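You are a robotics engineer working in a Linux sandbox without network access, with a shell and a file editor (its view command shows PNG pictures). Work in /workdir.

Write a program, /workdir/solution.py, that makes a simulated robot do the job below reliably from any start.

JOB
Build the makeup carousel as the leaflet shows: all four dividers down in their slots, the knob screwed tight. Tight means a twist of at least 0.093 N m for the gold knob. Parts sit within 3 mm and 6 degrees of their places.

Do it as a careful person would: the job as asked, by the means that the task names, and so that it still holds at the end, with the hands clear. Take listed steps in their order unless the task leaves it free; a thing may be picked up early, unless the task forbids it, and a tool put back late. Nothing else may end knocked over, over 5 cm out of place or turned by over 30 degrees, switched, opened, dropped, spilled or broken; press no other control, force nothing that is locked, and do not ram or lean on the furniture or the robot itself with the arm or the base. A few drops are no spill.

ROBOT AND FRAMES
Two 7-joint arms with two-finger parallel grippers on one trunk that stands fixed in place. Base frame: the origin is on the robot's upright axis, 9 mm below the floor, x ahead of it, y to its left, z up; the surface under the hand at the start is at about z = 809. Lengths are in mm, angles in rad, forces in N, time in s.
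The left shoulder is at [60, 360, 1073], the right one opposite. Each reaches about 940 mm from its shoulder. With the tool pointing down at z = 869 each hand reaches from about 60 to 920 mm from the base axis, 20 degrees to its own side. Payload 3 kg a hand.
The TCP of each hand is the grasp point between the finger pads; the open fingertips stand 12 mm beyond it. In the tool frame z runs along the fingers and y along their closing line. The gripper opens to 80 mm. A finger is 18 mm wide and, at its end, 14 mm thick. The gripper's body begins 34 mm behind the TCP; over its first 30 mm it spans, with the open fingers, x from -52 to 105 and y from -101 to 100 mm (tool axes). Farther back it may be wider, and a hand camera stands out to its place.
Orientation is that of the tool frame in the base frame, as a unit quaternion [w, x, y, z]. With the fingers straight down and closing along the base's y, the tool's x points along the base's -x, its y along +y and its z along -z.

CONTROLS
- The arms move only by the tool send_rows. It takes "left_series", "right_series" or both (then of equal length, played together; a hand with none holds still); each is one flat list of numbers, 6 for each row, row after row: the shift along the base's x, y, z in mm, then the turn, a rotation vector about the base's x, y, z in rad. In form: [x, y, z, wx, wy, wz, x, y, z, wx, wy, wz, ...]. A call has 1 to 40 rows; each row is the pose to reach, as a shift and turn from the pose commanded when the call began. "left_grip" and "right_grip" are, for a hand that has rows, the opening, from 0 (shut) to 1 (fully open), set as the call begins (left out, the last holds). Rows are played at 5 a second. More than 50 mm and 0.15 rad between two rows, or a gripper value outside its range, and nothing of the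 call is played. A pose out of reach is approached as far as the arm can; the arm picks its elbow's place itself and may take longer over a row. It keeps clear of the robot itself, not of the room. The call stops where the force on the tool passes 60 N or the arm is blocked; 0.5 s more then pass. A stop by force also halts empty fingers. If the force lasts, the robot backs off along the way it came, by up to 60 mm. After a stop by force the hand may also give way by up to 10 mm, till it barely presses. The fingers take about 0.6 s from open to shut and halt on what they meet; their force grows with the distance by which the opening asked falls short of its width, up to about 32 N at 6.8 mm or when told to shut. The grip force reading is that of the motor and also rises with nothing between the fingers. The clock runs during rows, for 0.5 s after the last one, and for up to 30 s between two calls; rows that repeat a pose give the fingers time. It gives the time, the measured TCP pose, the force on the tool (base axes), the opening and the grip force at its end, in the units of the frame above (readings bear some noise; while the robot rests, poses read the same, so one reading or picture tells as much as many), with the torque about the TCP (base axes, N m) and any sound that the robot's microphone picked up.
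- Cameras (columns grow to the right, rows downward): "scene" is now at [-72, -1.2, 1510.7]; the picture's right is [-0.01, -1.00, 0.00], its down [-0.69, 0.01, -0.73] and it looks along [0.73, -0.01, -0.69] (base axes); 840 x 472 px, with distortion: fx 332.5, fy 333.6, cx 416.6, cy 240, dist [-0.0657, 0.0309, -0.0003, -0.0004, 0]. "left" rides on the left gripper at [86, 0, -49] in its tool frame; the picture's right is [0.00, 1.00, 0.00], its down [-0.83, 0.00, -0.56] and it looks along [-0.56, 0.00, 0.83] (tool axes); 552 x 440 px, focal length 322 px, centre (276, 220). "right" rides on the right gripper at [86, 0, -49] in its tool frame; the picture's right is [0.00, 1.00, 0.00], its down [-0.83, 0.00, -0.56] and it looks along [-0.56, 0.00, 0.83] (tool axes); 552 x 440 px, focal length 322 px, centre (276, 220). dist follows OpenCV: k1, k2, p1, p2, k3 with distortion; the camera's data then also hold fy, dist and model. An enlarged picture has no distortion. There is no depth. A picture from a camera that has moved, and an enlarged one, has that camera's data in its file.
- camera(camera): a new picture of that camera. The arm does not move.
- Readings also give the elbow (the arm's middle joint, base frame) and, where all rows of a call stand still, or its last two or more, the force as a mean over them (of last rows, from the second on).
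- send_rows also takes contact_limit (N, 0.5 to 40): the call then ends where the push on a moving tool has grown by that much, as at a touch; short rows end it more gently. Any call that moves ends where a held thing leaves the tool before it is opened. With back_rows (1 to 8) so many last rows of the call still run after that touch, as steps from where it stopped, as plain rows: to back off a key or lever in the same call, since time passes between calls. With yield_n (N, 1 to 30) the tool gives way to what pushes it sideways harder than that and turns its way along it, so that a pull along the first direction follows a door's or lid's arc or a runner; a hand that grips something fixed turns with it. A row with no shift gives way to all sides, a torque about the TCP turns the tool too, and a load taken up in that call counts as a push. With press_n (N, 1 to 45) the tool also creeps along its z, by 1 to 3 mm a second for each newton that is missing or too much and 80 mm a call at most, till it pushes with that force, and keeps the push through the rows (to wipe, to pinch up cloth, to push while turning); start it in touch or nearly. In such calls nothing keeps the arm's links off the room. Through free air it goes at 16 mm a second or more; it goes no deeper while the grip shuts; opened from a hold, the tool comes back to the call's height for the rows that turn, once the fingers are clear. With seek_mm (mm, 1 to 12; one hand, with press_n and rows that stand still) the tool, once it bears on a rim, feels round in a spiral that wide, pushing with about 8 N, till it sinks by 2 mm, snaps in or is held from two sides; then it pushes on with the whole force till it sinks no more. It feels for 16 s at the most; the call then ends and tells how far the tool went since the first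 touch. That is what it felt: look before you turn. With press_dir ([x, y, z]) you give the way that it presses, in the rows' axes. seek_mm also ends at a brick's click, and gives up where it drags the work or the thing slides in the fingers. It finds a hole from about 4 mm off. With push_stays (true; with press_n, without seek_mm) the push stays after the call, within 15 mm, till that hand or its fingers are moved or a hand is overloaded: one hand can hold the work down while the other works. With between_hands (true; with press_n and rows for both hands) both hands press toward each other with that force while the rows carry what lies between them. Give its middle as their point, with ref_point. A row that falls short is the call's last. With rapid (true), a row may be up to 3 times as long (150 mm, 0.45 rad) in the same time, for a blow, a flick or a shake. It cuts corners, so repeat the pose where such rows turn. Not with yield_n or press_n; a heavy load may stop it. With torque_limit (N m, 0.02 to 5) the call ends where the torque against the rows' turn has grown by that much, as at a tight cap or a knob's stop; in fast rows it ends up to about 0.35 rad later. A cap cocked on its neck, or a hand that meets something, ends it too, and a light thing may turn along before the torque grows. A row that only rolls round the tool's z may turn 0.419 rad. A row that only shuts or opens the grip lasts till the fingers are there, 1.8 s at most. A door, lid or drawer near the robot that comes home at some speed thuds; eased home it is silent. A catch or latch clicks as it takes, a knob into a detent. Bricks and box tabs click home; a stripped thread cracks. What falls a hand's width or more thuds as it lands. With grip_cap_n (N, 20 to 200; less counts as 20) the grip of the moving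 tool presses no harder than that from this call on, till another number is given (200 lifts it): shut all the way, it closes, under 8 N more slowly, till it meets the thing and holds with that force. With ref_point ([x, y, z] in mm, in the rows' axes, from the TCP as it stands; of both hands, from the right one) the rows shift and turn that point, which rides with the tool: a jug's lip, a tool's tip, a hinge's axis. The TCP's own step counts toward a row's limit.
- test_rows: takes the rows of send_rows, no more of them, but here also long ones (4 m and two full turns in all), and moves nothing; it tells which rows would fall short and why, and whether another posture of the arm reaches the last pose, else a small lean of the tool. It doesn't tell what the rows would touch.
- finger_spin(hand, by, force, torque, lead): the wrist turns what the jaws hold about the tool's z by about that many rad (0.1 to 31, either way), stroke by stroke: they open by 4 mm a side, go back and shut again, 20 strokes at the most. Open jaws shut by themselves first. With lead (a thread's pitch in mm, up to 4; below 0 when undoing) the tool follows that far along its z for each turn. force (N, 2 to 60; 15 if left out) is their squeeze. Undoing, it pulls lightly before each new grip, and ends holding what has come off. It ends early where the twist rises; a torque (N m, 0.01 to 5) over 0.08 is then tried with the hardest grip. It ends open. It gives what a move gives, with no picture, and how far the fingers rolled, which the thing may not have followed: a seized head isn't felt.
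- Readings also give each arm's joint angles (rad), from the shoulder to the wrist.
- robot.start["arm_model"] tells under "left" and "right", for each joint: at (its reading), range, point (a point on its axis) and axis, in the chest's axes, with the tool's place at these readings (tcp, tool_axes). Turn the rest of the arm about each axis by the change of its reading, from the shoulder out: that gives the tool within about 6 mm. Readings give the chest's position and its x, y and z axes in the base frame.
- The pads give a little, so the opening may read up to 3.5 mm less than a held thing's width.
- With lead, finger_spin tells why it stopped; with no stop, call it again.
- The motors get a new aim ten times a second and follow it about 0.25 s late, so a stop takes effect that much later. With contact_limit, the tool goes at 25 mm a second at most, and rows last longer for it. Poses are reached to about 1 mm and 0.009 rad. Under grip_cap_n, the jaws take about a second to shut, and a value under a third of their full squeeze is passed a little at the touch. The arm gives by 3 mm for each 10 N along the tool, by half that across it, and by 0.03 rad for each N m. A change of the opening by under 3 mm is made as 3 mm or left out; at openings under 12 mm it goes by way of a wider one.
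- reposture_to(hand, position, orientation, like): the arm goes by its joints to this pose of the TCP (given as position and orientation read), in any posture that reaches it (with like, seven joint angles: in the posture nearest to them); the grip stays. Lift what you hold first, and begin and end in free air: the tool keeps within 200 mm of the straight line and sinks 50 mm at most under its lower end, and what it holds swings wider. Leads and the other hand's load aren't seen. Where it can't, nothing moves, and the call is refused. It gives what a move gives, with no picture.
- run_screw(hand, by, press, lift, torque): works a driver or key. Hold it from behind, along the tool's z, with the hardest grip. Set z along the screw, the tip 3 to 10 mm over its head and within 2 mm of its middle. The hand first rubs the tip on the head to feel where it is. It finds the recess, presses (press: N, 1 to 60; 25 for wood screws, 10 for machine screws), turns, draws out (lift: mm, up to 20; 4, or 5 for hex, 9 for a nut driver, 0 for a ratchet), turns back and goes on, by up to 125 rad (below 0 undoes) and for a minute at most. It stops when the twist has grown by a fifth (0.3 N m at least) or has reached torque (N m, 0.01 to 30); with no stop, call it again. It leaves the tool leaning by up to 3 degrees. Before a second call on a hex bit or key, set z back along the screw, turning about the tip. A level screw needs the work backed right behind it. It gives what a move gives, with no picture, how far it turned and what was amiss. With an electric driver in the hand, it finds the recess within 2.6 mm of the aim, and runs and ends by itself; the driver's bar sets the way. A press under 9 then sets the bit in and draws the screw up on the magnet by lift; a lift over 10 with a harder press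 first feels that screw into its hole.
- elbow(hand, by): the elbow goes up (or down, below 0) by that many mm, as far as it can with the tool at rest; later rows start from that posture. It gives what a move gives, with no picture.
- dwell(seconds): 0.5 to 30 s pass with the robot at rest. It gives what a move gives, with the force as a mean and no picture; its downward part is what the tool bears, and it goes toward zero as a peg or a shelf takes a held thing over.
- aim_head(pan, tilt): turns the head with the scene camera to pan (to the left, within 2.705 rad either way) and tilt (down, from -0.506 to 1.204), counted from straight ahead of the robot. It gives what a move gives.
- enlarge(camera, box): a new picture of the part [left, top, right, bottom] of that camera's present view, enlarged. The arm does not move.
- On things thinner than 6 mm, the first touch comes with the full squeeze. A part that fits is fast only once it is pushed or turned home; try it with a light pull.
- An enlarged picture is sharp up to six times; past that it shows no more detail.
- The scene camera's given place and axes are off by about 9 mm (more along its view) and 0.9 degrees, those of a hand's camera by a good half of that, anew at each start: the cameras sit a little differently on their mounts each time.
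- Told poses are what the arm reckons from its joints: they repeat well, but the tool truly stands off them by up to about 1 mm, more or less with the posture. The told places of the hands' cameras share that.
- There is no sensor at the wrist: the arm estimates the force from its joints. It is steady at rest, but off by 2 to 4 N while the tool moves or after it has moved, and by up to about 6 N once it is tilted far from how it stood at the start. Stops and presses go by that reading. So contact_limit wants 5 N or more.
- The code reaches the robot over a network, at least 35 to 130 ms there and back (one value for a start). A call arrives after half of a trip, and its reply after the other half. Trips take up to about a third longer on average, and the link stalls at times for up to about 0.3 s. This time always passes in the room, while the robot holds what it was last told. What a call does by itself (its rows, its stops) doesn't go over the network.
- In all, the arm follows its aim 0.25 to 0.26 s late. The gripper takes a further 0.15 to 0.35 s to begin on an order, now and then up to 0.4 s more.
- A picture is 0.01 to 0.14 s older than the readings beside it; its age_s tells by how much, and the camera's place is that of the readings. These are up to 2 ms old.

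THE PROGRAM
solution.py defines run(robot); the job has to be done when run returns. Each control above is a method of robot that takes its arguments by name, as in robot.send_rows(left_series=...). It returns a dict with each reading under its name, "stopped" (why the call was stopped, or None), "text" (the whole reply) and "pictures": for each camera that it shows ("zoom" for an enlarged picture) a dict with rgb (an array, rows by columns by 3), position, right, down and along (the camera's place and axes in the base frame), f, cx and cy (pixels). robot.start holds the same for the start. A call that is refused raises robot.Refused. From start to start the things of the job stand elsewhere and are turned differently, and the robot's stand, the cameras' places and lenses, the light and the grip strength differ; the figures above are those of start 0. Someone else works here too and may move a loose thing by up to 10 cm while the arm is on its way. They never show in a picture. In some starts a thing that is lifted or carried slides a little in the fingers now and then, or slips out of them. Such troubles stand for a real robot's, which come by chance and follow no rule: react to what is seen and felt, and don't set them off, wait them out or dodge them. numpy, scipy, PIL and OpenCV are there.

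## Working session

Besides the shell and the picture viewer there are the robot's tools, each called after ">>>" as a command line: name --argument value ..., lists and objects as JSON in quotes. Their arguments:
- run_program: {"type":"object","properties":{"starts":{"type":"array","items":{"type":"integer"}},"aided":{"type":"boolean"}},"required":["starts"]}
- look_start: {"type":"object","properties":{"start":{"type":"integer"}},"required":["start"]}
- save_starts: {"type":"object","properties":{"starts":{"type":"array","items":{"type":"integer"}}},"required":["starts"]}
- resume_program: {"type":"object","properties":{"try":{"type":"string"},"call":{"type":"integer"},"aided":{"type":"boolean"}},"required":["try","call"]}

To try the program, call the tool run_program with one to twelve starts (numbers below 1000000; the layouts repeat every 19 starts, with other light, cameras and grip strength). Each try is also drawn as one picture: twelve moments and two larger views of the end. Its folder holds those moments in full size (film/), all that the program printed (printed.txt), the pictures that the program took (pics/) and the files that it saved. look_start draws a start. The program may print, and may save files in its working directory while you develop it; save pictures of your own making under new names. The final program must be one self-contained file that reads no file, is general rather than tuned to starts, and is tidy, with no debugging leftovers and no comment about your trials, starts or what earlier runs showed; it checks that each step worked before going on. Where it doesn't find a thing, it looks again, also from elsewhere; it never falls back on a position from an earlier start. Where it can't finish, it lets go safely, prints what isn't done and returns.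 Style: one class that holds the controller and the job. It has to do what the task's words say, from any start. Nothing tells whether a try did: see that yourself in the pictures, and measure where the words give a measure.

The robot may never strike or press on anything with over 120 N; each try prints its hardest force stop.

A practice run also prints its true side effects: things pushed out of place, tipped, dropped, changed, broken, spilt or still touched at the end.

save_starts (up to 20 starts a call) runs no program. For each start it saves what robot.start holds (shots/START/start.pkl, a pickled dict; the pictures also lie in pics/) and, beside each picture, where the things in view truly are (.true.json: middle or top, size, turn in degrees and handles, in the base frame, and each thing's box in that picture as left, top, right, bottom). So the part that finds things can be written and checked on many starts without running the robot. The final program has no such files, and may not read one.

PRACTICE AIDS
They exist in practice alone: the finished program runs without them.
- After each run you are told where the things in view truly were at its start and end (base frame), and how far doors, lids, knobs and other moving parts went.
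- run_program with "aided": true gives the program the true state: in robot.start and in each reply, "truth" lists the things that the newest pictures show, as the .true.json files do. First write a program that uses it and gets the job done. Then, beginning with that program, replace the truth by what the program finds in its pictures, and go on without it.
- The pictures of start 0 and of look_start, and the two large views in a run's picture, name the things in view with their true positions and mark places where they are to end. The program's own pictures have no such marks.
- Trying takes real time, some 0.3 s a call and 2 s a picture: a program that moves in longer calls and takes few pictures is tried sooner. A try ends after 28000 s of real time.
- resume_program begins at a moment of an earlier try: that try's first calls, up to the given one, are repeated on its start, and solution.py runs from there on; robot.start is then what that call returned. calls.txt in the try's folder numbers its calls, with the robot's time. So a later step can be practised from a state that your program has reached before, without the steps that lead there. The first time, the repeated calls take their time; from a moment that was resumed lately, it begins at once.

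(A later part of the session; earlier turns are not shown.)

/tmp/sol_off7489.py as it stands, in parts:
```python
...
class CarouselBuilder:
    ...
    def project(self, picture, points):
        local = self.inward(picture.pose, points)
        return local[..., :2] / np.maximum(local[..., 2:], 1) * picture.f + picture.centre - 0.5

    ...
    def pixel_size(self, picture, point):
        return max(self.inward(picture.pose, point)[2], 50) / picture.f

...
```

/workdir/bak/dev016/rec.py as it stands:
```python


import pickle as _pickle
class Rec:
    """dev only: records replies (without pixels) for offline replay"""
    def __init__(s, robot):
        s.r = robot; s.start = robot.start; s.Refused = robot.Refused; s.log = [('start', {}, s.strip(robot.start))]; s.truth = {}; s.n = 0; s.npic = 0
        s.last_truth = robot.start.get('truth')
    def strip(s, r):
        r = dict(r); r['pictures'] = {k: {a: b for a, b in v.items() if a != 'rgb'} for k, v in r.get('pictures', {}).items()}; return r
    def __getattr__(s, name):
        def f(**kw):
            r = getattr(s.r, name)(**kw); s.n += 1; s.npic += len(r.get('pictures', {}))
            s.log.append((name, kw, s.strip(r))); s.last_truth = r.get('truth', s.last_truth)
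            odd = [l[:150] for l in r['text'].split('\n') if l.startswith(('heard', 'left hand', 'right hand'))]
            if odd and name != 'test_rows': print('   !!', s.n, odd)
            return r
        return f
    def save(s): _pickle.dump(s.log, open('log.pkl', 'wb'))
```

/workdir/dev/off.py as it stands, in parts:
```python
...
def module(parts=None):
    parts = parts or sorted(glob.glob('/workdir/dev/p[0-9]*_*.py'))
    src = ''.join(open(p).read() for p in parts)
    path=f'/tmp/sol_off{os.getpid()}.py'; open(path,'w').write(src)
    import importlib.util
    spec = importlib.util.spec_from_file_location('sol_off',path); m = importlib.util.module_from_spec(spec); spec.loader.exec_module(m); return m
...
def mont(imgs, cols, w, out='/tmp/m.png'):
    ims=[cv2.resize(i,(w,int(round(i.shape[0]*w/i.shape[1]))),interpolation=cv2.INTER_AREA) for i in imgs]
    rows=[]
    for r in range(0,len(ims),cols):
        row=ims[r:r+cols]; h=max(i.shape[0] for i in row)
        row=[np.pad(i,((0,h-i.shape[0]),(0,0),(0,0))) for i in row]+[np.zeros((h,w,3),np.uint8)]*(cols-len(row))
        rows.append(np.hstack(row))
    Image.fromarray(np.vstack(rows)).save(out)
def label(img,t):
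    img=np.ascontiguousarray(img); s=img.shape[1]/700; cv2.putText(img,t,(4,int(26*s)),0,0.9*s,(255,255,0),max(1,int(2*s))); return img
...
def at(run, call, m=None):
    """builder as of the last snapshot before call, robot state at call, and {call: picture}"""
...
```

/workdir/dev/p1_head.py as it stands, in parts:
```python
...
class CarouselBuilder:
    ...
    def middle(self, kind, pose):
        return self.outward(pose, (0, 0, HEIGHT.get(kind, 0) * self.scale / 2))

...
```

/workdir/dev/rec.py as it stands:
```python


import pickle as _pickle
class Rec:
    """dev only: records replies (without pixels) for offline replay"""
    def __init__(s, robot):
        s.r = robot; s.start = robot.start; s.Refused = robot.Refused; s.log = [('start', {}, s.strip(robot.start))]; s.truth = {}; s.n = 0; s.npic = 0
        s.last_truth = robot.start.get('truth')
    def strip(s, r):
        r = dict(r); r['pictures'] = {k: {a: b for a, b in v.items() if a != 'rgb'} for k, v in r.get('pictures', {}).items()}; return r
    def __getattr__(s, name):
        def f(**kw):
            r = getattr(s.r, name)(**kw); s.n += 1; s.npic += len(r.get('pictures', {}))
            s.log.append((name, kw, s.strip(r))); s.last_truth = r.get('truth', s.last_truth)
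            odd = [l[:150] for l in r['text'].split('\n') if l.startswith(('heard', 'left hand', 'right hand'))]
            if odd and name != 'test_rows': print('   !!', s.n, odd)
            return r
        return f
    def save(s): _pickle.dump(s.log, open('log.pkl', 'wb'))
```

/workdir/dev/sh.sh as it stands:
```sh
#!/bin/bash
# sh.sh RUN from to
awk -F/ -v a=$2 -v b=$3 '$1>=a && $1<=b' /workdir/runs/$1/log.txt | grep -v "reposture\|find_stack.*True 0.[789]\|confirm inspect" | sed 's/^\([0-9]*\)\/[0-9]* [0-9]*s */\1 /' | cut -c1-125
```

```bash
cd /workdir; cat dev/mk.sh; ls dev; ls runs/029_start45/pics
```

```text
#!/bin/sh
cd /workdir; if [ "$1" = final ]; then cat dev/p[1-9]_*.py > solution.py; else cat dev/p[1-9]_*.py dev/rec.py dev/tail.py $1 > solution.py; fi; python3 -m py_compile solution.py && wc -l solution.py
base.py
board.pkl
cal.pkl
cal.py
cl.py
dv.py
ed.py
ev_cal.py
ev_flip.py
ev_insp.py
ev_line.py
ev_line2.py
ev_tint.py
evl.sh
fault.py
fin.py
lg.sh
mk.sh
mont.py
off.py
op.py
p1_head.py
p2_see.py
p3_arm.py
p4_find.py
p5_plan.py
p6_job.py
parts0.pkl
prof.py
py
rec.py
replay.py
res.py
rp.py
rps.py
sh.sh
t.py
t2.py
t3.py
t4.py
tail.py
tr.py
000_left.json
000_left.png
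000_right.json
000_right.png
000_scene.json
000_scene.png
001_left.json
001_left.png
002_right.json
002_right.png
004_left.json
004_left.png
005_right.json
005_right.png
007_left.json
007_left.png
008_right.json
008_right.png
011_left.json
011_left.png
012_right.json
012_right.png
014_left.json
014_left.png
015_right.json
015_right.png
017_zoom.json
017_zoom.png
018_zoom.json
018_zoom.png
020_zoom.json
020_zoom.png
021_zoom.json
021_zoom.png
026_zoom.json
026_zoom.png
028_zoom.json
028_zoom.png
034_zoom.json
034_zoom.png
036_zoom.json
036_zoom.png
039_zoom.json
039_zoom.png
040_zoom.json
040_zoom.png
041_zoom.json
041_zoom.png
042_zoom.json
042_zoom.png
043_zoom.json
043_zoom.png
044_zoom.json
044_zoom.png
```

```bash
cd /workdir; cat dev/p6_job.py
```

```text
    # ---------------------------------------------------------------- taking and letting go

    def shut_on(self, hand, part, width):
        self.set_opening(hand, 0)
        if not 0.8 * width - 1 < self.opening(hand) < 1.1 * width + 1.5:
            raise RuntimeError("the fingers did not close on it")

    def hold(self, hand, part):
        self.held, part.hand, part.width = part, hand, self.opening(hand)
        part.grip = np.linalg.inv(self.pose(hand)) @ part.pose

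    def let_go(self):
        part, hand = self.held, self.held.hand
        self.held = part.hand = None
        self.set_opening(hand, part.width + 12)

    def on_rod(self, part):
        """Whether a part is on the rod, and upright enough to go on down."""
        x, y, z = self.inward(self.foot.pose, part.pose[:3, 3])
        return np.hypot(x, y) < 4 and z < HEIGHT["foot"] * self.scale - 1.5 and part.pose[2, 2] > np.cos(0.2)

    def drag(self, part):
        """Pins a part that cannot be grasped under the fingertips, and slides it toward open ground."""
        skin, middle = self.skin(part.kind, part.pose), self.middle(part.kind, part.pose)
        columns = cKDTree(skin[:, :2]).query_ball_point(skin[::1 + len(skin) // 30, :2], 9)
        spots = [np.r_[skin[near, :2].mean(0), skin[near, 2].max()] for near in columns]
        pins = [(hand, self.fingertips(spot, yaw, lean), np.linalg.norm(spot - middle) / 30 + abs(lean) / 2)
                for hand in SIDE for spot in spots for yaw in self.around(12) for lean in (0, 0.4, -0.4, 0.8, -0.8)]
        pins = sorted(pins, key=lambda pin: pin[2] + self.strain(*pin[:2]))
        points = {hand: self.obstacles(hand, part) for hand in SIDE}
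        for way in self.slides(part, points["left"])[:6]:
            for hand, pose, _ in pins:
                goals = [self.shift(z=90) @ pose, self.shift(z=20) @ pose, pose, self.shift(*way / 2) @ pose,
                         self.shift(*way) @ pose]
                if (all(self.strain(hand, goal) < 1 and self.clearance(hand, goal, 0, points[hand]) > 3 for goal in goals)
                        and self.in_reach(hand, goals)):
                    self.set_opening(hand, 0)
                    self.travel(hand, goals[1])
                    self.feel(hand, self.shift(z=-4) @ pose, force=6, step=2.5)
                    self.follow({hand: [self.shift(*way) @ self.pose(hand)]}, 5, press_n=8, press_dir=[0, 0, -1])
                    part.pose = self.shift(*way) @ part.pose
                    return
        raise RuntimeError("no hand can get at it")

    def pick(self, part, choice):
        """Takes a part where it lies."""
        hand, hold = choice.hand, choice.symmetry @ choice.grasp.pose
        part.tried.append(part.pose @ hold)
        self.set_opening(hand, choice.opening)
        self.travel(hand, self.backed_off(part.pose @ hold, 60))
        self.sight(hand, part)
        if not self.can_take(part, choice):
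            raise RuntimeError("there is less room round it than it seemed")
        goal = part.pose @ hold
        self.move(hand, self.backed_off(goal, 45), self.backed_off(goal, 28), step=12)
        if self.feel(hand, goal) > 4:
            raise RuntimeError("something is in the fingers' way")
        self.shut_on(hand, part, choice.grasp.width)
        part.pose = part.pose @ choice.symmetry
        self.hold(hand, part)
        if not self.on_rod(part):
            self.move(hand, self.shift(z=28) @ goal, step=7)

    def hold_out(self, part):
        """Brings the held part to where the other hand can take it ready to be fitted; gives that hand's way."""
        giver, hand, hold = part.hand, OTHER[part.hand], np.linalg.inv(part.grip)
        points, takers = self.obstacles(giver), self.takers(part.kind, hold, part.width, self.fittings(hand, part))
        options = [option for taker in takers[:6] for option in self.meetings(part, taker)]
        rehearsals = itertools.count()
        for _, taker, pose in sorted(options, key=lambda option: option[0]):
            way = [pose @ taker.symmetry @ taker.grasp.pose @ self.shift(z=z) for z in (-150, -70, 12)]
            way_back = [pose @ hold @ self.shift(z=z) for z in (0, -70, -130)]
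            if any(self.clearance(side, goal, 60, points) < 20 for side, goals in ((hand, way), (giver, way_back))
                   for goal in goals):
                continue
            if next(rehearsals) > 80:
                break
            if self.in_reach(giver, way_back) and "at its end" not in self.rehearse(hand, way):
                self.travel(giver, pose @ hold)
                route = self.route(hand, way[0])
                if route and self.in_reach(hand, route + way):
                    return taker
        raise RuntimeError("the other hand cannot take it as it is held")

    def hand_over(self, part):
        """Passes a part to the other hand."""
        giver, hand, taker = part.hand, OTHER[part.hand], self.hold_out(part)
        self.set_opening(hand, taker.opening)
        self.measure_grip(part, self.look_all(self.middle(part.kind, part.pose), self.radius(part.kind) + 14))
        hold = taker.symmetry @ taker.grasp.pose
        self.travel(hand, part.pose @ hold @ self.shift(z=-150))
        self.move(hand, part.pose @ hold @ self.shift(z=-50), step=15)
        self.sight(hand, part)
        goal = part.pose @ hold
        part.grip = np.linalg.inv(self.pose(giver)) @ part.pose
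        self.settle(hand, goal @ self.shift(z=-28))
        if self.feel(hand, goal) > 3:
            raise RuntimeError("the hands are in each other's way")
        self.held = None  # the new grip may twist it out of the old one
        try:
            self.shut_on(hand, part, taker.grasp.width)
        finally:
            self.held = part
        part.pose = part.pose @ taker.symmetry
        self.hold(hand, part)
        self.set_opening(giver, self.opening(giver) + 10)
        self.move(giver, self.pose(giver) @ self.shift(z=-130), step=10)
        self.park(giver)

    def put_down(self, part):
        goal = self.free_place(part) @ np.linalg.inv(part.grip)
        self.travel(part.hand, self.shift(z=20) @ goal)
        self.feel(part.hand, self.shift(z=-3) @ goal, force=7, step=2.5)
        self.let_go()

    def withdraw(self):
        """Frees both hands and takes them to where they wait."""
        busy = self.held.hand if self.held else None
        for hand in SIDE:
            if hand != busy and not self.waiting(hand):
                if self.opening(hand) > 1:
                    self.set_opening(hand, self.opening(hand) + 5)
                meeting = self.apart(self.pose(hand), self.pose(OTHER[hand]))[0] < 140
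                pose = self.pose(hand)
                self.follow({hand: [pose @ self.shift(z=-90) if meeting else self.backed_off(pose, 30)]}, 10)
        for hand in SIDE:
            if hand != busy:
                self.park(hand)
        if busy:
            self.put_down(self.held)
            self.withdraw()

    # ---------------------------------------------------------------- fitting

    def best_seat(self, part):
        """The seat that the hand with a part reaches most easily."""
        hand, hold, way = part.hand, np.linalg.inv(part.grip), self.way_in(part.kind)
        options = [(strain + np.dot(self.apart(seat, part.pose), (0.005, 0.15)), seat)
                   for strain, seat in self.handy_seats(hand, part, hold, part.width)]
        for _, seat in sorted(options, key=lambda option: option[0]):
            if self.in_reach(hand, [seat @ step @ hold for step in [self.shift(z=8) @ way[0], *way[1:]]]):
                return seat
        raise RuntimeError(f"the {hand} hand cannot fit it as it is held")

    def line_up(self, part):
        """Brings the held part right over its seat; gives the seat."""
        hand, over = part.hand, self.way_in(part.kind)[0]
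        for _ in range(4):
            seat = self.best_seat(part)
            goal, away = self.shift(z=8) @ seat @ over @ np.linalg.inv(part.grip), (part.pose - seat @ over)[:3, 3]
            if np.linalg.norm(away[:2]) > 170:
                low_way = self.route(hand, self.shift(*150 * self.unit(away[:2]), away[2]) @ goal)
                if low_way and self.strain(hand, low_way[-1]) < 1:
                    self.move(hand, *low_way)
            self.travel(hand, goal)
            self.measure_grip(part, self.find_stack())
            seat = min(self.seats(part.kind), key=lambda pose: self.apart(pose, part.pose)[1])
            goal = seat @ over @ np.linalg.inv(part.grip)
            if np.all(np.less(self.apart(goal, self.pose(hand)), (18, 0.15))):
                self.settle(hand, goal)
                return seat
        raise RuntimeError("it cannot be lined up")

    def insert(self, part, lower):
        """Lines the held part up and lowers it, anew if it catches; gives its seat."""
        with contextlib.suppress(RuntimeError):  # the arm may be in the way of the cameras
            self.find_stack()
        for _ in range(3):
            seat = self.line_up(part)
            start = self.pose(part.hand)
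            if lower(part, seat):
                return seat
            self.move(part.hand, self.shift(z=8) @ start, step=8)
        raise RuntimeError("it does not go in")

    def lower_ring(self, ring, seat):
        """Slips a ring down the rod as far as the hand can follow it; tells whether it went on."""
        hand, start, points = ring.hand, self.pose(ring.hand), self.obstacles(ring.hand)
        way = np.arange(0, (ring.pose - seat)[2, 3] + 1, 1.5)
        free = itertools.takewhile(lambda depth: self.gap(self.shift(z=-depth) @ start, ring.width + 12, points) > 0.5, way)
        lowest = start[2, 3] - max(free, default=0)
        for _ in range(3):
            before = self.pose(hand)
            short = self.feel(hand, self.shift(z=lowest - before[2, 3]) @ before, force=11)
            if short < 8 or self.apart(before, self.pose(hand))[0] < 3 or not self.on_rod(ring):
                break
        return self.inward(self.foot.pose, ring.pose[:3, 3])[2] < (SEAT["knob"] - 8) * self.scale

    def lower_divider(self, divider, seat):
        """Sets a divider into the wall's slot, then down into the hub's too; tells whether it went in."""
        _, dipped, *goals = [seat @ step @ np.linalg.inv(divider.grip) for step in self.way_in("divider")]
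        self.settle(divider.hand, dipped)
        return all(self.feel(divider.hand, goal, step=3) < slack for goal, slack in zip(goals, (4, 5, 9)))

    def lower_knob(self, knob, seat):
        """Sets the knob on the end of the thread; tells whether it went on."""
        self.feel(knob.hand, self.shift(z=4) @ seat @ np.linalg.inv(knob.grip), force=6, step=1.5)
        return self.on_rod(knob)

    def thread(self, ring):
        """Lets a ring go as far down the rod as it may be."""
        if self.on_rod(ring):
            self.lower_ring(ring, self.seats(ring.kind)[0])
        else:
            self.insert(ring, self.lower_ring)
        self.let_go()

    def slot_in(self, divider):
        seat = self.insert(divider, self.lower_divider)
        slots = [slot for slot in self.seats("divider") if self.apart(slot, seat)[0] > 20]
        if slots:
            self.bring_round(divider.hand, slots)
        self.let_go()

    def bring_round(self, hand, slots):
        """Turns the tray by the divider in a hand, till a free slot lies handy for the hand at the stands."""
        start, axis = self.shift(z=1.5) @ self.pose(hand), self.shift(*self.tray.pose[:3, 3])
        fetcher = self.nearer_hand(self.outward(self.board.pose, (*STANDS[0], 0)))
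        points, hold, options = self.obstacles(hand, self.tray, *self.dividers), self.grasps("divider")[0].pose, [(2, [])]

        def effort(side, pose):
            return self.strain(side, pose) if self.clearance(side, pose, 16, points) > 1 else 1

        for step in (-0.07, 0.07):
            turns = [axis @ self.turn(z=step * n) @ np.linalg.inv(axis) for n in range(45)]
            for n, turn in enumerate(itertools.takewhile(lambda turn: effort(hand, turn @ start) < 0.8, turns)):
                options.append((min(effort(fetcher, turn @ slot @ hold) for slot in slots) + 0.003 * n, turns[:n + 1]))
        for _, turns in sorted(options, key=lambda option: option[0]):
            if len(turns) < 2:
                return
            if self.in_reach(hand, [turn @ start for turn in turns[::4] + turns[-1:]]):
                self.play({hand: [turn @ start for turn in turns]})
                return self.turn_tray_to(turns[-1] @ self.tray.pose)

    def centre_on(self, hand, knob):
        """Brings the open fingers round the knob on the rod; tells how far the knob is from its seat."""
        pictures = self.look_all(self.middle("knob", knob.pose), 36)
        guesses = self.search("knob", [knob.pose], (6, 6, 8), pictures, 1.0, count=2, cover=self.others(knob))
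        if not self.confirm(knob, guesses, pictures, (2, 2, 2, 0, 0, 0), least=0.5, first=2.5):
            knob.seen = False
            raise RuntimeError("it is not on the rod")
        grasp = next(grasp for grasp in self.grasps("knob") if grasp.final)
        self.settle(hand, self.shift(*(knob.pose @ grasp.pose)[:3, 3]) @ self.tool(self.unfold(hand, self.pose(hand))[5]))
        return knob.pose[2, 3] - self.seats("knob")[0][2, 3]

    def steady(self, hand):
        """Presses on a divider with shut fingers, so that the foot stays put; tells whether it could."""
        with contextlib.suppress(RuntimeError):  # the arm may be in the way of the cameras
            self.find_stack()
        for way in itertools.islice(self.ways_to_press(hand), 3):
            with contextlib.suppress(RuntimeError):
                self.set_opening(hand, 0)
                self.travel(hand, way[0])
                self.move(hand, way[-1], step=12)
                if self.feel(hand, self.shift(z=-14) @ way[-1], force=6, step=1.5) > 2:
                    self.call("send_rows", **{hand + "_series": [0.0] * 30}, press_n=10, press_dir=[0, 0, -1],
                              push_stays=True)
                    return True
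            self.stand_off(hand)
        return False

    def stand_off(self, hand):
        """Takes shut fingers out from under the small tray, and the hand to where it waits."""
        lifted = self.shift(z=10) @ self.pose(hand)
        if self.apart(lifted, self.tray.pose)[0] < 170:
            self.follow({hand: [lifted, lifted @ self.shift(z=-130)]}, 10)
        self.park(hand)

    def screw(self, knob):
        """Spins the knob down the thread, then tightens it while the other hand holds the carousel."""
        hand = knob.hand
        if not self.on_rod(knob):
            self.insert(knob, self.lower_knob)
        self.held = knob.hand = None
        for _ in range(8):
            stopped = self.call("finger_spin", hand=hand, by=12, force=15, torque=0.06, lead=PITCH)
            left = self.centre_on(hand, knob)
            if stopped:
                break
        if left > TOLERANCE:
            self.call("finger_spin", hand=hand, by=-6, lead=-PITCH)
            raise RuntimeError("it does not run down the thread")
        steadied = self.steady(OTHER[hand])
        for torque in TORQUES:
            if not self.tight:
                self.centre_on(hand, knob)
                stopped = self.call("finger_spin", hand=hand, by=2, force=30, torque=torque, lead=PITCH)
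                self.tight = "torque asked for" in (stopped or "")
        if steadied:
            self.stand_off(OTHER[hand])
        if not self.tight:
            raise RuntimeError("it does not come tight")

    # ---------------------------------------------------------------- the job

    def inspect(self, part, pictures):
        """Whether a part sits in its place in the carousel."""
        kind = part.kind
        seats = self.seats(kind)[:4 if kind == "divider" else 1]
        half, skews = self.entry(kind) / 2, (0, -0.12, 0.12) if kind == "divider" else (0,)
        poses = [seat @ self.shift(z=half) @ self.turn(z=skew) for seat in seats for skew in skews]
        guesses = self.search(kind, poses, (7.5 * any(skews), 7.5 * any(skews), half), pictures, 1.5, count=3)
        if not self.confirm(part, seats + guesses, pictures, (1, 1, 3, 0.03, 0.03, 0.03), least=0.5, first=2.5):
            return False
        part.seen = True
        if part is self.tray:
            part.pose = self.fit_ribs(part.pose, pictures, self.others(part))
        seat = min(seats, key=lambda seat: self.apart(part.pose, seat)[0])
        distance, angle = self.apart(part.pose, seat)
        angle = angle if kind == "divider" else np.arccos(min(part.pose[2, 2], 1))
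        return distance < TOLERANCE and angle < 0.08 and (kind != "knob" or self.tight)

    def find_kit(self):
        """Surveys the counter, each time from other places, till the board and the foot are found."""
        for attempt in range(4):
            try:
                return self.survey(attempt)
            except RuntimeError as mishap:
                print(f"survey: {mishap}")
        raise RuntimeError("the kit could not be found")

    def add(self, part):
        """Fits one part, starting afresh after each mishap."""
        fit = {"divider": self.slot_in, "knob": self.screw}.get(part.kind, self.thread)
        for _ in range(ATTEMPTS):
            try:
                self.withdraw()
                pictures = self.find_stack()
                if part.tried and self.inspect(part, pictures):
                    part.fitted = True
                    return
                lost = part.tried and not part.seen
                pictures = self.take_stock()
                if lost or not part.seen:
                    self.hunt(part, pictures)
                choice = self.choose(part)
                if choice is None:
                    self.drag(part)
                    continue
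                self.pick(part, choice)
                if not choice.grasp.final:
                    self.hand_over(part)
                fit(part)
            except (RuntimeError, self.robot.Refused) as mishap:
                print(f"{part.kind}: {mishap}")
                if part.misses == len(SEARCH_SIDES):
                    break
        raise RuntimeError(f"the {part.kind} could not be fitted")

    def give_up(self):
        """Leaves the hands empty and, if they can get there, clear of the work."""
        for _ in range(2):
            try:
                return self.withdraw()
            except (RuntimeError, self.robot.Refused):
                if self.held:
                    self.feel(self.held.hand, self.shift(z=-300) @ self.pose(self.held.hand), step=8)
                    self.let_go()

    def build(self):
        try:
            self.find_kit()
            for part in self.parts[1:]:
                self.add(part)
            print("The carousel is built and its knob is tight.")
        except (RuntimeError, self.robot.Refused) as mishap:
            missing = ", ".join(part.kind for part in self.parts if not part.fitted)
            print(f"Stopped: {mishap}. Not done: {missing}.")
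            self.give_up()


def run(robot):
    CarouselBuilder(robot).build()
```

```bash
cd /workdir; cat dev/p3_arm.py dev/rec.py dev/tail.py
```

```text
    # ---------------------------------------------------------------- arms

    def call(self, control, **arguments):
        """Runs a control that moves the robot; tells why it stopped early, if it did."""
        reply = getattr(self.robot, control)(**arguments)
        self.state.update(reply)
        part = self.held
        if part:
            part.pose = self.pose(part.hand) @ part.grip
            if "left the tool" in (reply["stopped"] or "") or self.opening(part.hand) < 0.72 * part.width - 0.5:
                self.held, part.hand, part.seen = None, None, False
                raise RuntimeError("it slipped out of the fingers")
        return reply["stopped"]

    def pose(self, hand):
        w, x, y, z = self.state[hand + "_orientation"]
        return self.shift(*self.state[hand + "_position"]) @ self.turn(*Rotation.from_quat([x, y, z, w]).as_rotvec())

    def opening(self, hand):
        return self.state[hand + "_opening"]

    @staticmethod
    def shoulder(hand):
        return np.multiply(SHOULDER, (1, SIDE[hand], 1))

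    @staticmethod
    def nearer_hand(point):
        return "left" if point[1] > 0 else "right"

    def slack_yaw(self, hand, point):
        """The tool's yaw at a point with the last joint in the middle of its range."""
        x, y, _ = point - self.shoulder(hand)
        return np.arctan2(y, x) - SIDE[hand] * PI / 4

    def forearm(self, hand, pose):
        """Points along the forearm, from the wrist on, with the tool at a pose."""
        flange = self.outward(pose, (0, 0, -WRIST_BACK))
        back = self.shoulder(hand) + (0, 0, 100) - flange
        wrist = flange + WRIST_OFFSET * self.unit(back - (back @ pose[:3, 2]) * pose[:3, 2])
        bend = np.sqrt(max(0, (ARM_LENGTH + 8) ** 2 - np.sum((self.shoulder(hand) - wrist) ** 2)))
        return wrist + np.outer((0, 70, 140, 210), self.unit(self.shoulder(hand) + (0, 0, 0.8 * bend) - wrist))

    def arm_balls(self, hand):
        """Centres of balls that fill a forearm as it stands; it bulges inward beside the wrist."""
        pose, elbow = self.pose(hand), self.state[hand + "_elbow"]
        flange = self.outward(pose, (0, 0, -WRIST_BACK))
        side = self.unit(np.cross(elbow - flange, pose[:3, 2]))
        wrist = flange + WRIST_OFFSET * np.cross(pose[:3, 2], side)
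        return np.vstack([np.linspace(wrist, elbow, 8), np.linspace(wrist + 70 * SIDE[hand] * side, elbow, 8)[:4]])

    def strain(self, hand, pose):
        """How awkward a pose is for an arm; from 1 on it is out of reach."""
        stretch = np.linalg.norm(self.forearm(hand, pose)[0] - self.shoulder(hand))
        twist = self.unfold(hand, pose)[5] - self.slack_yaw(hand, pose[:3, 3])
        return max((stretch / ARM_LENGTH) ** 16, (twist / 2.45) ** 6)

    def unfold(self, hand, pose):
        """A tool pose as place, swing and yaw; the yaw is the one that the last joint's range holds."""
        upright, slack = pose @ self.turn(y=PI), self.slack_yaw(hand, pose[:3, 3])
        swing = self.rotvec(self.swing(upright[:3, 2]))
        return np.r_[pose[:3, 3], swing[:2], slack + self.wrap(self.yaw(upright) - slack)]

    def fold(self, values):
        return self.shift(*values[:3]) @ self.turn(*values[3:5]) @ self.tool(values[5])

    def leg(self, hand, start, goal, step, turn=None):
        """Poses from after a start to a goal, a step and a turn apart at most."""
        a, b = self.unfold(hand, start), self.unfold(hand, goal)
        turning = np.linalg.norm((b - a)[3:5]) + abs(b - a)[5]
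        count = max(np.linalg.norm((b - a)[:3]) / step, turning / (turn or min(0.13, step / 100)))
        return [self.fold(values) for values in np.linspace(a, b, int(count) + 2)[1:]]

    def rows(self, hand, poses):
        now, rows = self.pose(hand), [np.zeros(6)]
        for pose in poses:
            turn = self.rotvec(pose[:3, :3] @ now[:3, :3].T)
            turn = min(turn, turn - 2 * PI * self.unit(turn), key=lambda way: np.linalg.norm(way - rows[-1][3:]))
            rows.append(np.r_[(pose - now)[:3, 3], turn])
        return np.ravel(rows[1:]).tolist()

    def rehearse(self, hand, goals):
        """What the robot says to a hand going through these poses."""
        poses = [pose for a, b in zip([self.pose(hand), *goals], goals) for pose in self.leg(hand, a, b, 300, 0.7)]
        return self.robot.test_rows(**{hand + "_series": self.rows(hand, poses)})["text"]

    def in_reach(self, hand, goals):
        return "every row is in reach" in self.rehearse(hand, goals)

    def follow(self, goals, step=35.0, **options):
        """Moves the hands through their lists of goals; tells why it stopped early, if it did."""
        return self.play({hand: [pose for a, b in zip([self.pose(hand), *poses], poses)
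                                 for pose in [*self.leg(hand, a, b, step), b]]
                          for hand, poses in goals.items()}, **options)

    def play(self, paths, **options):
        """Sends the hands' poses as rows."""
        count = max(map(len, paths.values()))
        for chunk in np.array_split(np.arange(count), 1 + count // 40):
            series = {hand + "_series": self.rows(hand, [path[min(i, len(path) - 1)] for i in chunk])
                      for hand, path in paths.items()}
            stopped = self.call("send_rows", **series, **options)
            if stopped:
                return stopped
        return None

    def move(self, hand, *goals, step=35.0):
        stopped = self.follow({hand: goals}, min(step, 25.0) if self.held else step)
        if np.any(np.greater(self.apart(self.pose(hand), goals[-1]), (7, 0.07))):
            raise RuntimeError(f"the {hand} hand did not get there: {stopped or 'out of reach'}")

    def settle(self, hand, goal):
        """Brings a hand to a pose nearby as exactly as it goes."""
        for _ in range(3):
            if np.any(np.greater(self.apart(self.pose(hand), goal), (0.6, 0.008))):
                self.move(hand, goal, step=8)

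    def feel(self, hand, goal, force=9, step=4.0):
        """Goes slowly toward a pose till the hand meets something; tells how far short it ended."""
        self.follow({hand: [goal]}, step, contact_limit=force)
        return self.apart(self.pose(hand), goal)[0]

    def set_opening(self, hand, opening):
        self.call("send_rows", **{hand + "_series": [0.0] * 6, hand + "_grip": float(min(opening / 80, 1))})

    # ---------------------------------------------------------------- room to move

    def others(self, *left_out):
        """The board and the parts whose places are known, but for the given ones."""
        return [self.board, *[part for part in self.parts if part.seen and not any(part is out for out in left_out)]]

    def ground(self, point):
        """Height of the board, or of the counter, under a point."""
        on_board = np.all(abs(self.inward(self.board.pose, point)[:2]) < np.multiply(BOARD[:2], self.scale))
        return self.board.pose[2, 3] - (0 if on_board else BOARD[2] * self.scale)

    def hand_skin(self, pose, opening):
        return self.outward(pose, np.vstack([self.box_points(HAND_BOXES, 12), self.box_points(self.finger_boxes(opening), 4)]))

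    def solids(self, *left_out):
        """Points on the fixtures and on all but the given parts."""
        return np.vstack([self.fixtures, *[self.skin(part.kind, part.pose) for part in self.others(*left_out)[1:]]])

    def obstacles(self, hand, *left_out):
        """Points on all that a hand has to keep clear of, but for the given parts."""
        load = [part for part in self.parts if part.hand == hand]
        return np.vstack([self.solids(*load, *left_out), self.hand_skin(self.pose(OTHER[hand]), self.opening(OTHER[hand]))])

    def gap(self, pose, opening, points):
        """Room between points and a hand at a pose, up to 30; the hand's body wants more than its fingers."""
        local = self.inward(pose, points)
        local = local[(abs(local - (27, 0, -130)) < (110, 135, 175)).all(1)]
        return min(self.box_distance(self.finger_boxes(opening), local[local[:, 2] > -65]).min(initial=30),
                   self.box_distance(HAND_BOXES, local[local[:, 2] < 0]).min(initial=33) - 3)

    def clearance(self, hand, pose, opening, points):
        """Room round a hand and its forearm at a pose; only the fingers may come down to the ground."""
        forearm, ground = self.forearm(hand, pose), self.board.pose[2, 3]
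        return min(self.gap(pose, opening, points), cdist(forearm, points).min() - ARM_RADIUS,
                   forearm[0, 2] - ARM_RADIUS - 20 - ground,
                   self.outward(pose, self.box_points(HAND_BOXES, 999))[:, 2].min() - 3 - ground)

    def route(self, hand, goal, margin=10):
        """The lowest way on which a hand and its load get over a goal, or None."""
        start, points = self.pose(hand), self.obstacles(hand)
        load = self.box_points(self.finger_boxes(self.opening(hand)), 999)
        if self.held and self.held.hand == hand:
            load = np.vstack([load, self.skin(self.held.kind, self.held.grip)[::3]])
        tree = cKDTree(points)

        def free(pose):
            carried = self.outward(pose, load)
            return (carried[:, 2].min() > self.board.pose[2, 3] + margin
                    and tree.query(carried, distance_upper_bound=margin)[0].min() > margin
                    and self.clearance(hand, pose, self.opening(hand), points) > margin)

        for height in np.arange(min(start[2, 3], goal[2, 3]), self.board.pose[2, 3] + 400, 15):
            way = [self.shift(z=max(0, height - pose[2, 3])) @ pose for pose in (start, goal)]
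            if free(way[0]) and all(free(pose) for pose in self.leg(hand, *way, 18)[::-1]):
                return way
        return None

    def waiting(self, hand):
        return self.apart(self.pose(hand), self.lookout(hand))[0] < 10

    def ease(self, hand, pose, joints):
        """Brings an arm at a pose in free air near to the given joint angles, if it finds a way."""
        if abs(np.subtract(self.state[hand + "_joint angles"], joints)).max() > 0.5:
            x, y, z, w = Rotation.from_matrix(pose[:3, :3]).as_quat().tolist()
            with contextlib.suppress(self.robot.Refused):
                self.call("reposture_to", hand=hand, position=pose[:3, 3].tolist(), orientation=[w, x, y, z], like=joints)

    def set_out(self, hand):
        """Takes a waiting hand straight ahead, so that its elbow comes over the shoulder and not round it."""
        ahead = self.lookout(hand, 640, 350, 1130, 0.6, 0)
        way = self.route(hand, ahead) if self.waiting(hand) else None
        if way:
            self.follow({hand: [*way, ahead]})
            self.ease(hand, ahead, ARM_AHEAD)

    def travel(self, hand, goal):
        """Moves a hand to a pose that it can come down on from above."""
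        self.set_out(hand)
        way = self.route(hand, goal)
        if way is None:
            raise RuntimeError(f"the {hand} hand has no free way there")
        self.move(hand, *way, goal)

    def park(self, hand):
        """Takes an empty hand to where it waits, in an easy posture."""
        lookout = self.lookout(hand)
        if not self.waiting(hand):
            self.follow({hand: [*(self.route(hand, lookout) or [self.shift(z=150) @ self.pose(hand)]), lookout]})
        if self.opening(hand) < 70:
            self.set_opening(hand, 80)
        self.ease(hand, lookout, self.rest_joints[hand])



import pickle as _pickle
class Rec:
    """dev only: records replies (without pixels) for offline replay"""
    def __init__(s, robot):
        s.r = robot; s.start = robot.start; s.Refused = robot.Refused; s.log = [('start', {}, s.strip(robot.start))]; s.truth = {}; s.n = 0; s.npic = 0
        s.last_truth = robot.start.get('truth')
    def strip(s, r):
        r = dict(r); r['pictures'] = {k: {a: b for a, b in v.items() if a != 'rgb'} for k, v in r.get('pictures', {}).items()}; return r
    def __getattr__(s, name):
        def f(**kw):
            r = getattr(s.r, name)(**kw); s.n += 1; s.npic += len(r.get('pictures', {}))
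            s.log.append((name, kw, s.strip(r))); s.last_truth = r.get('truth', s.last_truth)
            odd = [l[:150] for l in r['text'].split('\n') if l.startswith(('heard', 'left hand', 'right hand'))]
            if odd and name != 'test_rows': print('   !!', s.n, odd)
            return r
        return f
    def save(s): _pickle.dump(s.log, open('log.pkl', 'wb'))


import time as _time, traceback as _tb
_N={'carousel foot':'foot','steel bearing':'bearing','large carousel tray':'large tray','gold spacer':'spacer','small carousel tray':'small tray','pink lipstick plate':'plate','pink divider':'divider','gold knob':'knob'}
class Dev(CarouselBuilder):
    LOG=[]
    def note(s,*a): s.LOG.append('%d/%d %.0fs '%(s.robot.n,s.robot.npic,s.state['clock'])+' '.join(str(np.round(x,2).tolist()) if isinstance(x,(float,np.ndarray,np.floating)) else str(x) for x in a))
    def err(s,part):
        T=[t for t in s.robot.last_truth or [] if _N.get(t['name'])==part.kind]
        if not T: return ''
        m=s.middle(part.kind,part.pose); t=min(T,key=lambda t:np.linalg.norm(m-t['centre']))
        return 'err %s tilt %.0f/%s'%((m-t['centre']).round(1).tolist(),np.degrees(np.arccos(min(1,part.pose[2,2]))),t['tilt'])
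    def best_fit(s,*a,**k):
        r=super().best_fit(*a,**k); s.last=r[0]; return r
    def confirm(s,part,g,pics,*a,**k):
        import sys; r=super().confirm(part,g,pics,*a,**k); who=sys._getframe(1).f_code.co_name
        if who!='take_stock' or not r or s.last<0.68: s.note('  confirm',who,part.kind,r,float(s.last),len(pics),s.err(part) if r else '')
        return r
    def feel(s,hand,goal,**k):
        r=super().feel(hand,goal,**k); s.note('  feel short',r,s.state[hand+'_force'],'STOP' if s.state['stopped'] else ''); return r
    def choose(s,part):
        t=_time.time(); c=super().choose(part)
        if c is None: s.note('choose NONE',part.kind,s.inward(s.board.pose,s.middle(part.kind,part.pose)),part.pose[2,:3],s.err(part)); return
        u=s.unfold(c.hand,part.pose@c.symmetry@c.grasp.pose)
        s.note('choose',part.kind,c.hand,'final',c.grasp.final,'cost',c.cost,'open',c.opening,u,'cpu',_time.time()-t); return c
    def measure_grip(s,part,p):
        g=part.grip; super().measure_grip(part,p); m=s.middle(part.kind,part.grip)
        s.note('  grip',m,'d',m-s.middle(part.kind,g),np.degrees(s.rotvec(part.grip@np.linalg.inv(g))),s.opening(part.hand))
    def call(s,control,**k):
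        r=super().call(control,**k)
        if control!='send_rows' or (r and 'contact_limit' not in k): s.note('  ',control,r)
        return r
    def centre_on(s,h,k):
        r=super().centre_on(h,k); s.note('  left',r); return r
    def inspect(s,part,p):
        r=super().inspect(part,p); S=s.seats(part.kind); q=min(S,key=lambda q:s.apart(q,part.pose)[0]); s.note('inspect',part.kind,r,s.inward(q,part.pose[:3,3])); return r
    def gauge(s,*a,**k):
        super().gauge(*a,**k); s.note('gauge',s.scale*100,s.foot.pose[:3,3],s.err(s.foot))
    def take_stock(s):
        t=_time.time(); r=super().take_stock(); s.snap(); return r
    def hunt(s,part,p):
        t=_time.process_time(); s.snap(); super().hunt(part,p); s.note('hunted cpu',_time.process_time()-t); s.snap()
    def snap(s):
        d={k:v for k,v in vars(s).items() if k not in('robot','shapes','state')}; s.robot.states[s.robot.n]=_pickle.dumps(d)
_print=print
def run(robot):
    global print
    r=Rec(robot); r.states={}; b=Dev(r); b.LOG=[]; t=_time.process_time()
    def print(*a): _print('%d'%r.n,*a); b.note('####',*a)
    try: b.build()
    except Exception: _print(_tb.format_exc()[-900:])
    finally:
        r.save(); open('log.txt','w').write('\n'.join(b.LOG)+'\n'); _pickle.dump(r.states,open('states.pkl','wb')); T=max([x[2]['truth'] for x in r.log if x[2].get('truth')][-4:] or [[]],key=len); _print([(t['name'],t['tilt']) for t in T if t['name'] in _N and t['tilt']>2],'cpu',round(_time.process_time()-t),'pics',r.npic)
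```

```bash
cd /workdir; cat runs/029_start52/printed.txt; sh dev/sh.sh 029_start52 215 335 2>&1 | cut -c1-190 | head -70; cat dev/off.py | head -60
```

```text
42 bearing: there is less room round it than it seemed
95 large tray: there is less room round it than it seemed
232 divider: it slipped out of the fingers
255 divider: there is less room round it than it seemed
556 The carousel is built and its knob is tight.
[('pink divider', 180)] cpu 467 pics 241
218 confirm take_stock divider True 0.64 3 err [1.9, 0.6, 0.9] tilt 0/0
219 choose divider left final True cost 0.03 open 18.6 [699.67, 381.0, 846.84, -0.3, -0.02, -1.5] cpu 1.83
223 confirm sight divider True 0.94 1 err [0.6, -0.8, 0.4] tilt 0/0
225 feel short 0.57 [-0.7, 0.8, 0.2] 
232 #### divider: it slipped out of the fingers
238 inspect divider False [10.25, 150.71, 107.98]
249 confirm make_out divider False 0.62 3 
249 confirm make_out divider True 0.79 3 err [-0.0, -0.6, 0.7] tilt 180/0
249 hunted cpu 135.1
250 choose divider left final False cost 0.15 open 18.6 [623.22, 207.34, 847.49, -0.1, -0.52, -0.2] cpu 21.96
255 confirm sight divider True 0.89 1 err [-0.5, -0.3, 0.8] tilt 1/0
255 #### divider: there is less room round it than it seemed
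262 inspect divider False [-4.45, 152.0, -24.98]
266 choose divider left final False cost 0.23 open 18.6 [643.3, 203.67, 847.73, 0.0, 0.0, -0.2] cpu 5.32
270 confirm sight divider True 0.95 1 err [-1.4, -0.6, -2.2] tilt 179/0
272 feel short 0.97 [0.3, 0.3, -0.4] 
282 confirm measure_grip divider True 0.55 3 err [-0.2, -3.2, 0.4] tilt 90/90
282 grip [0.01, -0.29, 21.18] d [0.13, -0.86, 0.34] [0.03, -0.74, -0.15] 1.9
287 confirm sight divider True 0.73 2 err [-1.3, -2.3, 0.5] tilt 90/90
289 feel short 0.61 [-3.0, -1.3, -0.7] 
301 confirm measure_grip divider True 0.74 3 err [-0.3, 0.7, 1.6] tilt 1/178
301 grip [-8.51, 0.18, 23.93] d [-0.47, 0.19, 1.28] [-0.28, 0.62, 0.36] 1.9
304 feel short 0.76 [-1.1, 1.9, 0.2] 
305 feel short 1.08 [-0.4, 0.4, 0.2] 
306 feel short 2.93 [-1.6, 1.7, 7.1] 
317 inspect divider False [0.68, 0.45, 43.63]
320 confirm take_stock divider True 0.58 3 err [1.9, 0.7, 0.2] tilt 179/180
320 choose NONE divider [5.18, -3.98, 47.33] [-0.01, 0.01, -1.0] err [1.1, 0.3, 0.2] tilt 179/180
326 feel short 2.94 [-3.2, 2.0, 3.1] STOP
333 confirm find_stack large tray False 0.16 3 
"""offline helpers: load a run's log with pictures"""
import pickle, glob, os, sys, numpy as np, cv2
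from types import SimpleNamespace
from PIL import Image
def module(parts=None):
    parts = parts or sorted(glob.glob('/workdir/dev/p[0-9]*_*.py'))
    src = ''.join(open(p).read() for p in parts)
    path=f'/tmp/sol_off{os.getpid()}.py'; open(path,'w').write(src)
    import importlib.util
    spec = importlib.util.spec_from_file_location('sol_off',path); m = importlib.util.module_from_spec(spec); spec.loader.exec_module(m); return m
def load(run):
    d = run if os.path.isdir(run) else '/workdir/runs/'+run
    log = pickle.load(open(d+'/log.pkl','rb'))
    files = sorted(glob.glob(d+'/pics/*.png'), key=lambda f:int(os.path.basename(f).split('_')[0]))
    first = [f for f in files if os.path.basename(f).startswith('000_')]; rest = [f for f in files if f not in first]
    for k,v in log[0][2]['pictures'].items():
        f=[f for f in first if k in os.path.basename(f)]
        if f: v['rgb'] = np.array(Image.open(f[0]).convert('RGB'))
    i=0 if first else 1
    for name,kw,r in log[1:]:
        for k,v in r.get('pictures',{}).items():
            v['rgb'] = np.array(Image.open(rest[i]).convert('RGB')); v['file']=rest[i]; i+=1
    return log
def pictures(m, log, b=None):
    b = b or m.CarouselBuilder(SimpleNamespace(start=log[0][2]))
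    ps = [b.picture(h, log[0][2]['pictures'][h]) for h in m.SIDE]
    for name,kw,r in log[1:]:
        if name in ('camera','enlarge'):
            v = list(r['pictures'].values())[0]; p=b.picture(kw['camera'], v); p.truth=r.get('truth'); p.file=v['file']; ps.append(p)
        elif name!='test_rows': b.state.update(r)
    return b, ps
def draw(b, pic, items, k=1, img=None):
    img = cv2.resize(pic.rgb, None, fx=k, fy=k, interpolation=cv2.INTER_CUBIC) if img is None else img
    for kind,pose,*c in items:
        pts,_,sk = b.appearance(kind,pose,pic,c[1] if len(c)>1 else None)
        for u,v in (b.project(pic,pts)+.5)*k-.5:
            if abs(u)<1e4 and abs(v)<1e4: cv2.circle(img,(int(u*16),int(v*16)),14,c[0] if c else (0,255,0),-1,cv2.LINE_AA,4)
    return img
def mont(imgs, cols, w, out='/tmp/m.png'):
    ims=[cv2.resize(i,(w,int(round(i.shape[0]*w/i.shape[1]))),interpolation=cv2.INTER_AREA) for i in imgs]
    rows=[]
    for r in range(0,len(ims),cols):
        row=ims[r:r+cols]; h=max(i.shape[0] for i in row)
        row=[np.pad(i,((0,h-i.shape[0]),(0,0),(0,0))) for i in row]+[np.zeros((h,w,3),np.uint8)]*(cols-len(row))
        rows.append(np.hstack(row))
    Image.fromarray(np.vstack(rows)).save(out)
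def label(img,t):
    img=np.ascontiguousarray(img); s=img.shape[1]/700; cv2.putText(img,t,(4,int(26*s)),0,0.9*s,(255,255,0),max(1,int(2*s))); return img
NAMES={'carousel foot':'foot','steel bearing':'bearing','large carousel tray':'large tray','gold spacer':'spacer','small carousel tray':'small tray','pink lipstick plate':'plate','pink divider':'divider','gold knob':'knob'}
DATA=(0,1,5,6,7,8,10,12,14,16,17)
def dataset(m,s):
    run=f'013_start{s}' if s else '012_start0'
    log=load(run); b=m.CarouselBuilder(SimpleNamespace(start=log[0][2]))
    b.camera_error,b.mount=pickle.load(open('/workdir/dev/cal.pkl','rb'))[run]
    b,ps=pictures(m,log,b); T=[]
    for t in log[0][2]['truth']:
        if t['name']=='carousel foot': sc=(t['size'][2]/163.6+t['size'][0]/115)/2
    for t in log[0][2]['truth']:
        if t['name'] in NAMES:
            k=NAMES[t['name']]; T.append((k,b.shift(*t['centre'])@b.turn(z=np.radians(t['yaw']))@b.turn(x=np.pi*(t['tilt']>150))@b.shift(z=-m.HEIGHT.get(k,44)*sc/2)))
```

```bash
cd /workdir; sh dev/sh.sh 029_start52 333 400 2>&1 | cut -c1-170 | head -30; sed -n 60,120p dev/off.py; cat dev/ev_flip.py; cat dev/replay.py
```

```text
333 confirm find_stack large tray False 0.16 3 
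339 inspect divider True [-0.06, 0.05, -0.4]
346 choose divider left final True cost 0.07 open 18.6 [745.48, 384.33, 846.84, -0.3, -0.02, -1.5] cpu 1.86
350 confirm sight divider True 0.94 1 err [0.2, -0.5, 0.3] tilt 0/0
352 feel short 1.03 [0.0, 0.8, 0.9] 
362 confirm measure_grip divider True 0.64 3 err [0.4, 0.5, 0.7] tilt 0/1
362 grip [-7.58, 0.49, 22.55] d [0.12, 0.67, -0.07] [0.07, -0.02, 0.16] 1.9
365 feel short 0.66 [-0.4, 2.1, 0.6] 
366 feel short 0.97 [0.0, 2.7, -0.4] 
367 feel short 2.29 [0.1, 0.7, 3.7] 
375 inspect divider True [0.22, 0.41, -0.14]
382 choose spacer right final True cost 0.04 open 38.93 [638.69, -174.09, 838.42, -0.59, -0.4, 2.17] cpu 2.08
386 confirm sight spacer True 0.86 1 err [0.6, -0.8, 3.8] tilt 1/0
388 feel short 0.5 [0.1, 3.3, 0.6] 
398 confirm measure_grip spacer True 0.8 3 err [0.6, 0.2, 1.2] tilt 1/0
398 grip [-6.87, -0.01, 11.34] d [0.57, -0.25, -0.51] [0.12, 0.54, 0.07] 21.4
            k=NAMES[t['name']]; T.append((k,b.shift(*t['centre'])@b.turn(z=np.radians(t['yaw']))@b.turn(x=np.pi*(t['tilt']>150))@b.shift(z=-m.HEIGHT.get(k,44)*sc/2)))
    B=[t for n,kw,r in log for t in (r.get('truth') or []) if 'work board' in t['name']][0]
    return b,ps,T,sc,B
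def dataset2(m,s):
    b,ps,T,sc,B=dataset(m,s); b.board,b.scale,b.tint=pickle.load(open('/workdir/dev/board.pkl','rb'))[s]; return b,ps,T
class Stub:
    Refused=type('Refused',(Exception,),{})
    def __init__(s,start): s.start=start
    def test_rows(s,**k): return {'text':'every row is in reach'}
def at(run, call, m=None):
    """builder as of the last snapshot before call, robot state at call, and {call: picture}"""
    m=m or module(); log=load(run); st=pickle.load(open(f'/workdir/runs/{run}/states.pkl','rb'))
    b=m.CarouselBuilder(Stub(log[0][2])); vars(b).update(pickle.loads(st[max([k for k in st if k<=call] or [min(st)])])); P={}
    for i,(name,kw,r) in enumerate(log[:call+1]):
        if r.get('truth'): b.truth=r['truth']
        if name in ('camera','enlarge'): P[i]=b.picture(kw['camera'],list(r['pictures'].values())[0])
        elif name!='test_rows' and i: b.state.update(r)
    return m,b,P
import sys,re,time; from off import *
m=module()
def both(b,pose,pics,c): return '%d/%d'%tuple(100*b.score('corners',q,pics,c) for q in (pose,pose@b.flip('divider')))
for run in sys.argv[1:]:
    L=open(f'/workdir/runs/{run}/log.txt').read().split('\n'); out={'inspect':[],'sight':[],'stock':[]}
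    for l in L:
        w=[k for k in ('s inspect divider True','sight divider True','choose divider') if k in l]
        if not w: continue
        call=int(l.split('/')[0]); m,b,P=at(run,call,m); part=next(p for p in b.parts if not p.fitted)
        if 'inspect' in w[0]:
            pics=[P[k] for k in range(call-2,call+1) if k in P]; b.look_all=lambda *a:pics
            T=[t for t in b.truth if 'large' in t['name']][0]
            D=[t for t in b.truth if 'divider' in t['name'] and np.linalg.norm(np.subtract(t['centre'],T['centre']))<60]
            poses=[b.shift(*b.tray.pose[:3,3])@b.turn(z=np.radians(T['yaw'])+q*np.pi/2) for q in range(4)]
            b.turn_tray_to(min(poses,key=lambda pose:sum(min(np.linalg.norm(b.middle('divider',pose@np.linalg.inv(b.tray.pose)@p.pose)-t['centre']) for t in D) for p in b.parts[3:7] if p.fitted)))
            part.seen=False; b.find_stack(); r=b.inspect(part,pics); out['inspect'].append(both(b,part.pose,pics,b.others(part))+'' +('F' if part.pose[2,2]<0 else ''))
        elif 'sight' in w[0]:
            pics=[P[call]]; b.look=lambda *a:pics[0]; z=part.pose[:3,2].copy()
            try: b.sight(pics[0].camera,part)
            except RuntimeError: continue
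            out['sight'].append(both(b,part.pose,pics,b.others(part))+('f' if abs(part.pose[2,2])<.5 else '')+('F' if part.pose[:3,2]@z<0 else ''))
        else:
            pics=[P[k] for k in sorted(P)[-3:]]
            out['stock']+=[both(b,p.pose,pics,b.others(p))+('f' if abs(p.pose[2,2])<.5 else '') for p in b.parts[3:7] if not p.fitted and p.seen][:2]
    print(run,*[k+': '+' '.join(v) for k,v in out.items()],sep='\n  ',flush=True)
"""replay a logged run against the present code, as long as the calls agree in name"""
from off import *
class Replay:
    Refused=type('Refused',(Exception,),{})
    def __init__(s,log): s.log=log; s.start=log[0][2]; s.n=0
    def __getattr__(s,name):
        def f(**k):
            s.n+=1; n,kw,r=s.log[s.n]
            assert n==name,(s.n,n,name)
            return r
        return f
```

```bash
cd /workdir/dev; cat > /tmp/f.py <<'E'
from off import *
m=module(); ims=[]
for call,ks in ((249,None),(255,[255]),(270,[270]),(282,None),(301,None),(317,None),(339,None)):
    m,b,P=at('029_start52',call,m)
    ks=ks or sorted(P)[-3:]
    part=next(p for p in b.parts if not p.fitted)
    for k in ks:
        pic=P[k]
        log=None
    D=[t for t in b.truth if 'divider' in t['name']]
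    known=[b.middle('divider',p.pose) for p in b.dividers if p is not part]
    t=max(D,key=lambda t:min(np.linalg.norm(q-t['centre']) for q in known)) if call<310 else [t for t in D if t['tilt']>100][0]
    for k in ks:
        pic=P[k]; u,v=b.project(pic,np.array(t['centre'])); r=42/b.pixel_size(pic,np.array(t['centre']))
        M=np.array([[150/r,0,150-u*150/r],[0,150/r,150-v*150/r]]); ims.append(label(cv2.warpAffine(pic.rgb,M,(300,300),flags=cv2.INTER_CUBIC),f'{k} {pic.camera} {42/r:.2f}'))
mont(ims,6,300)
E
./py /tmp/f.py
```

```text
(no output)
```

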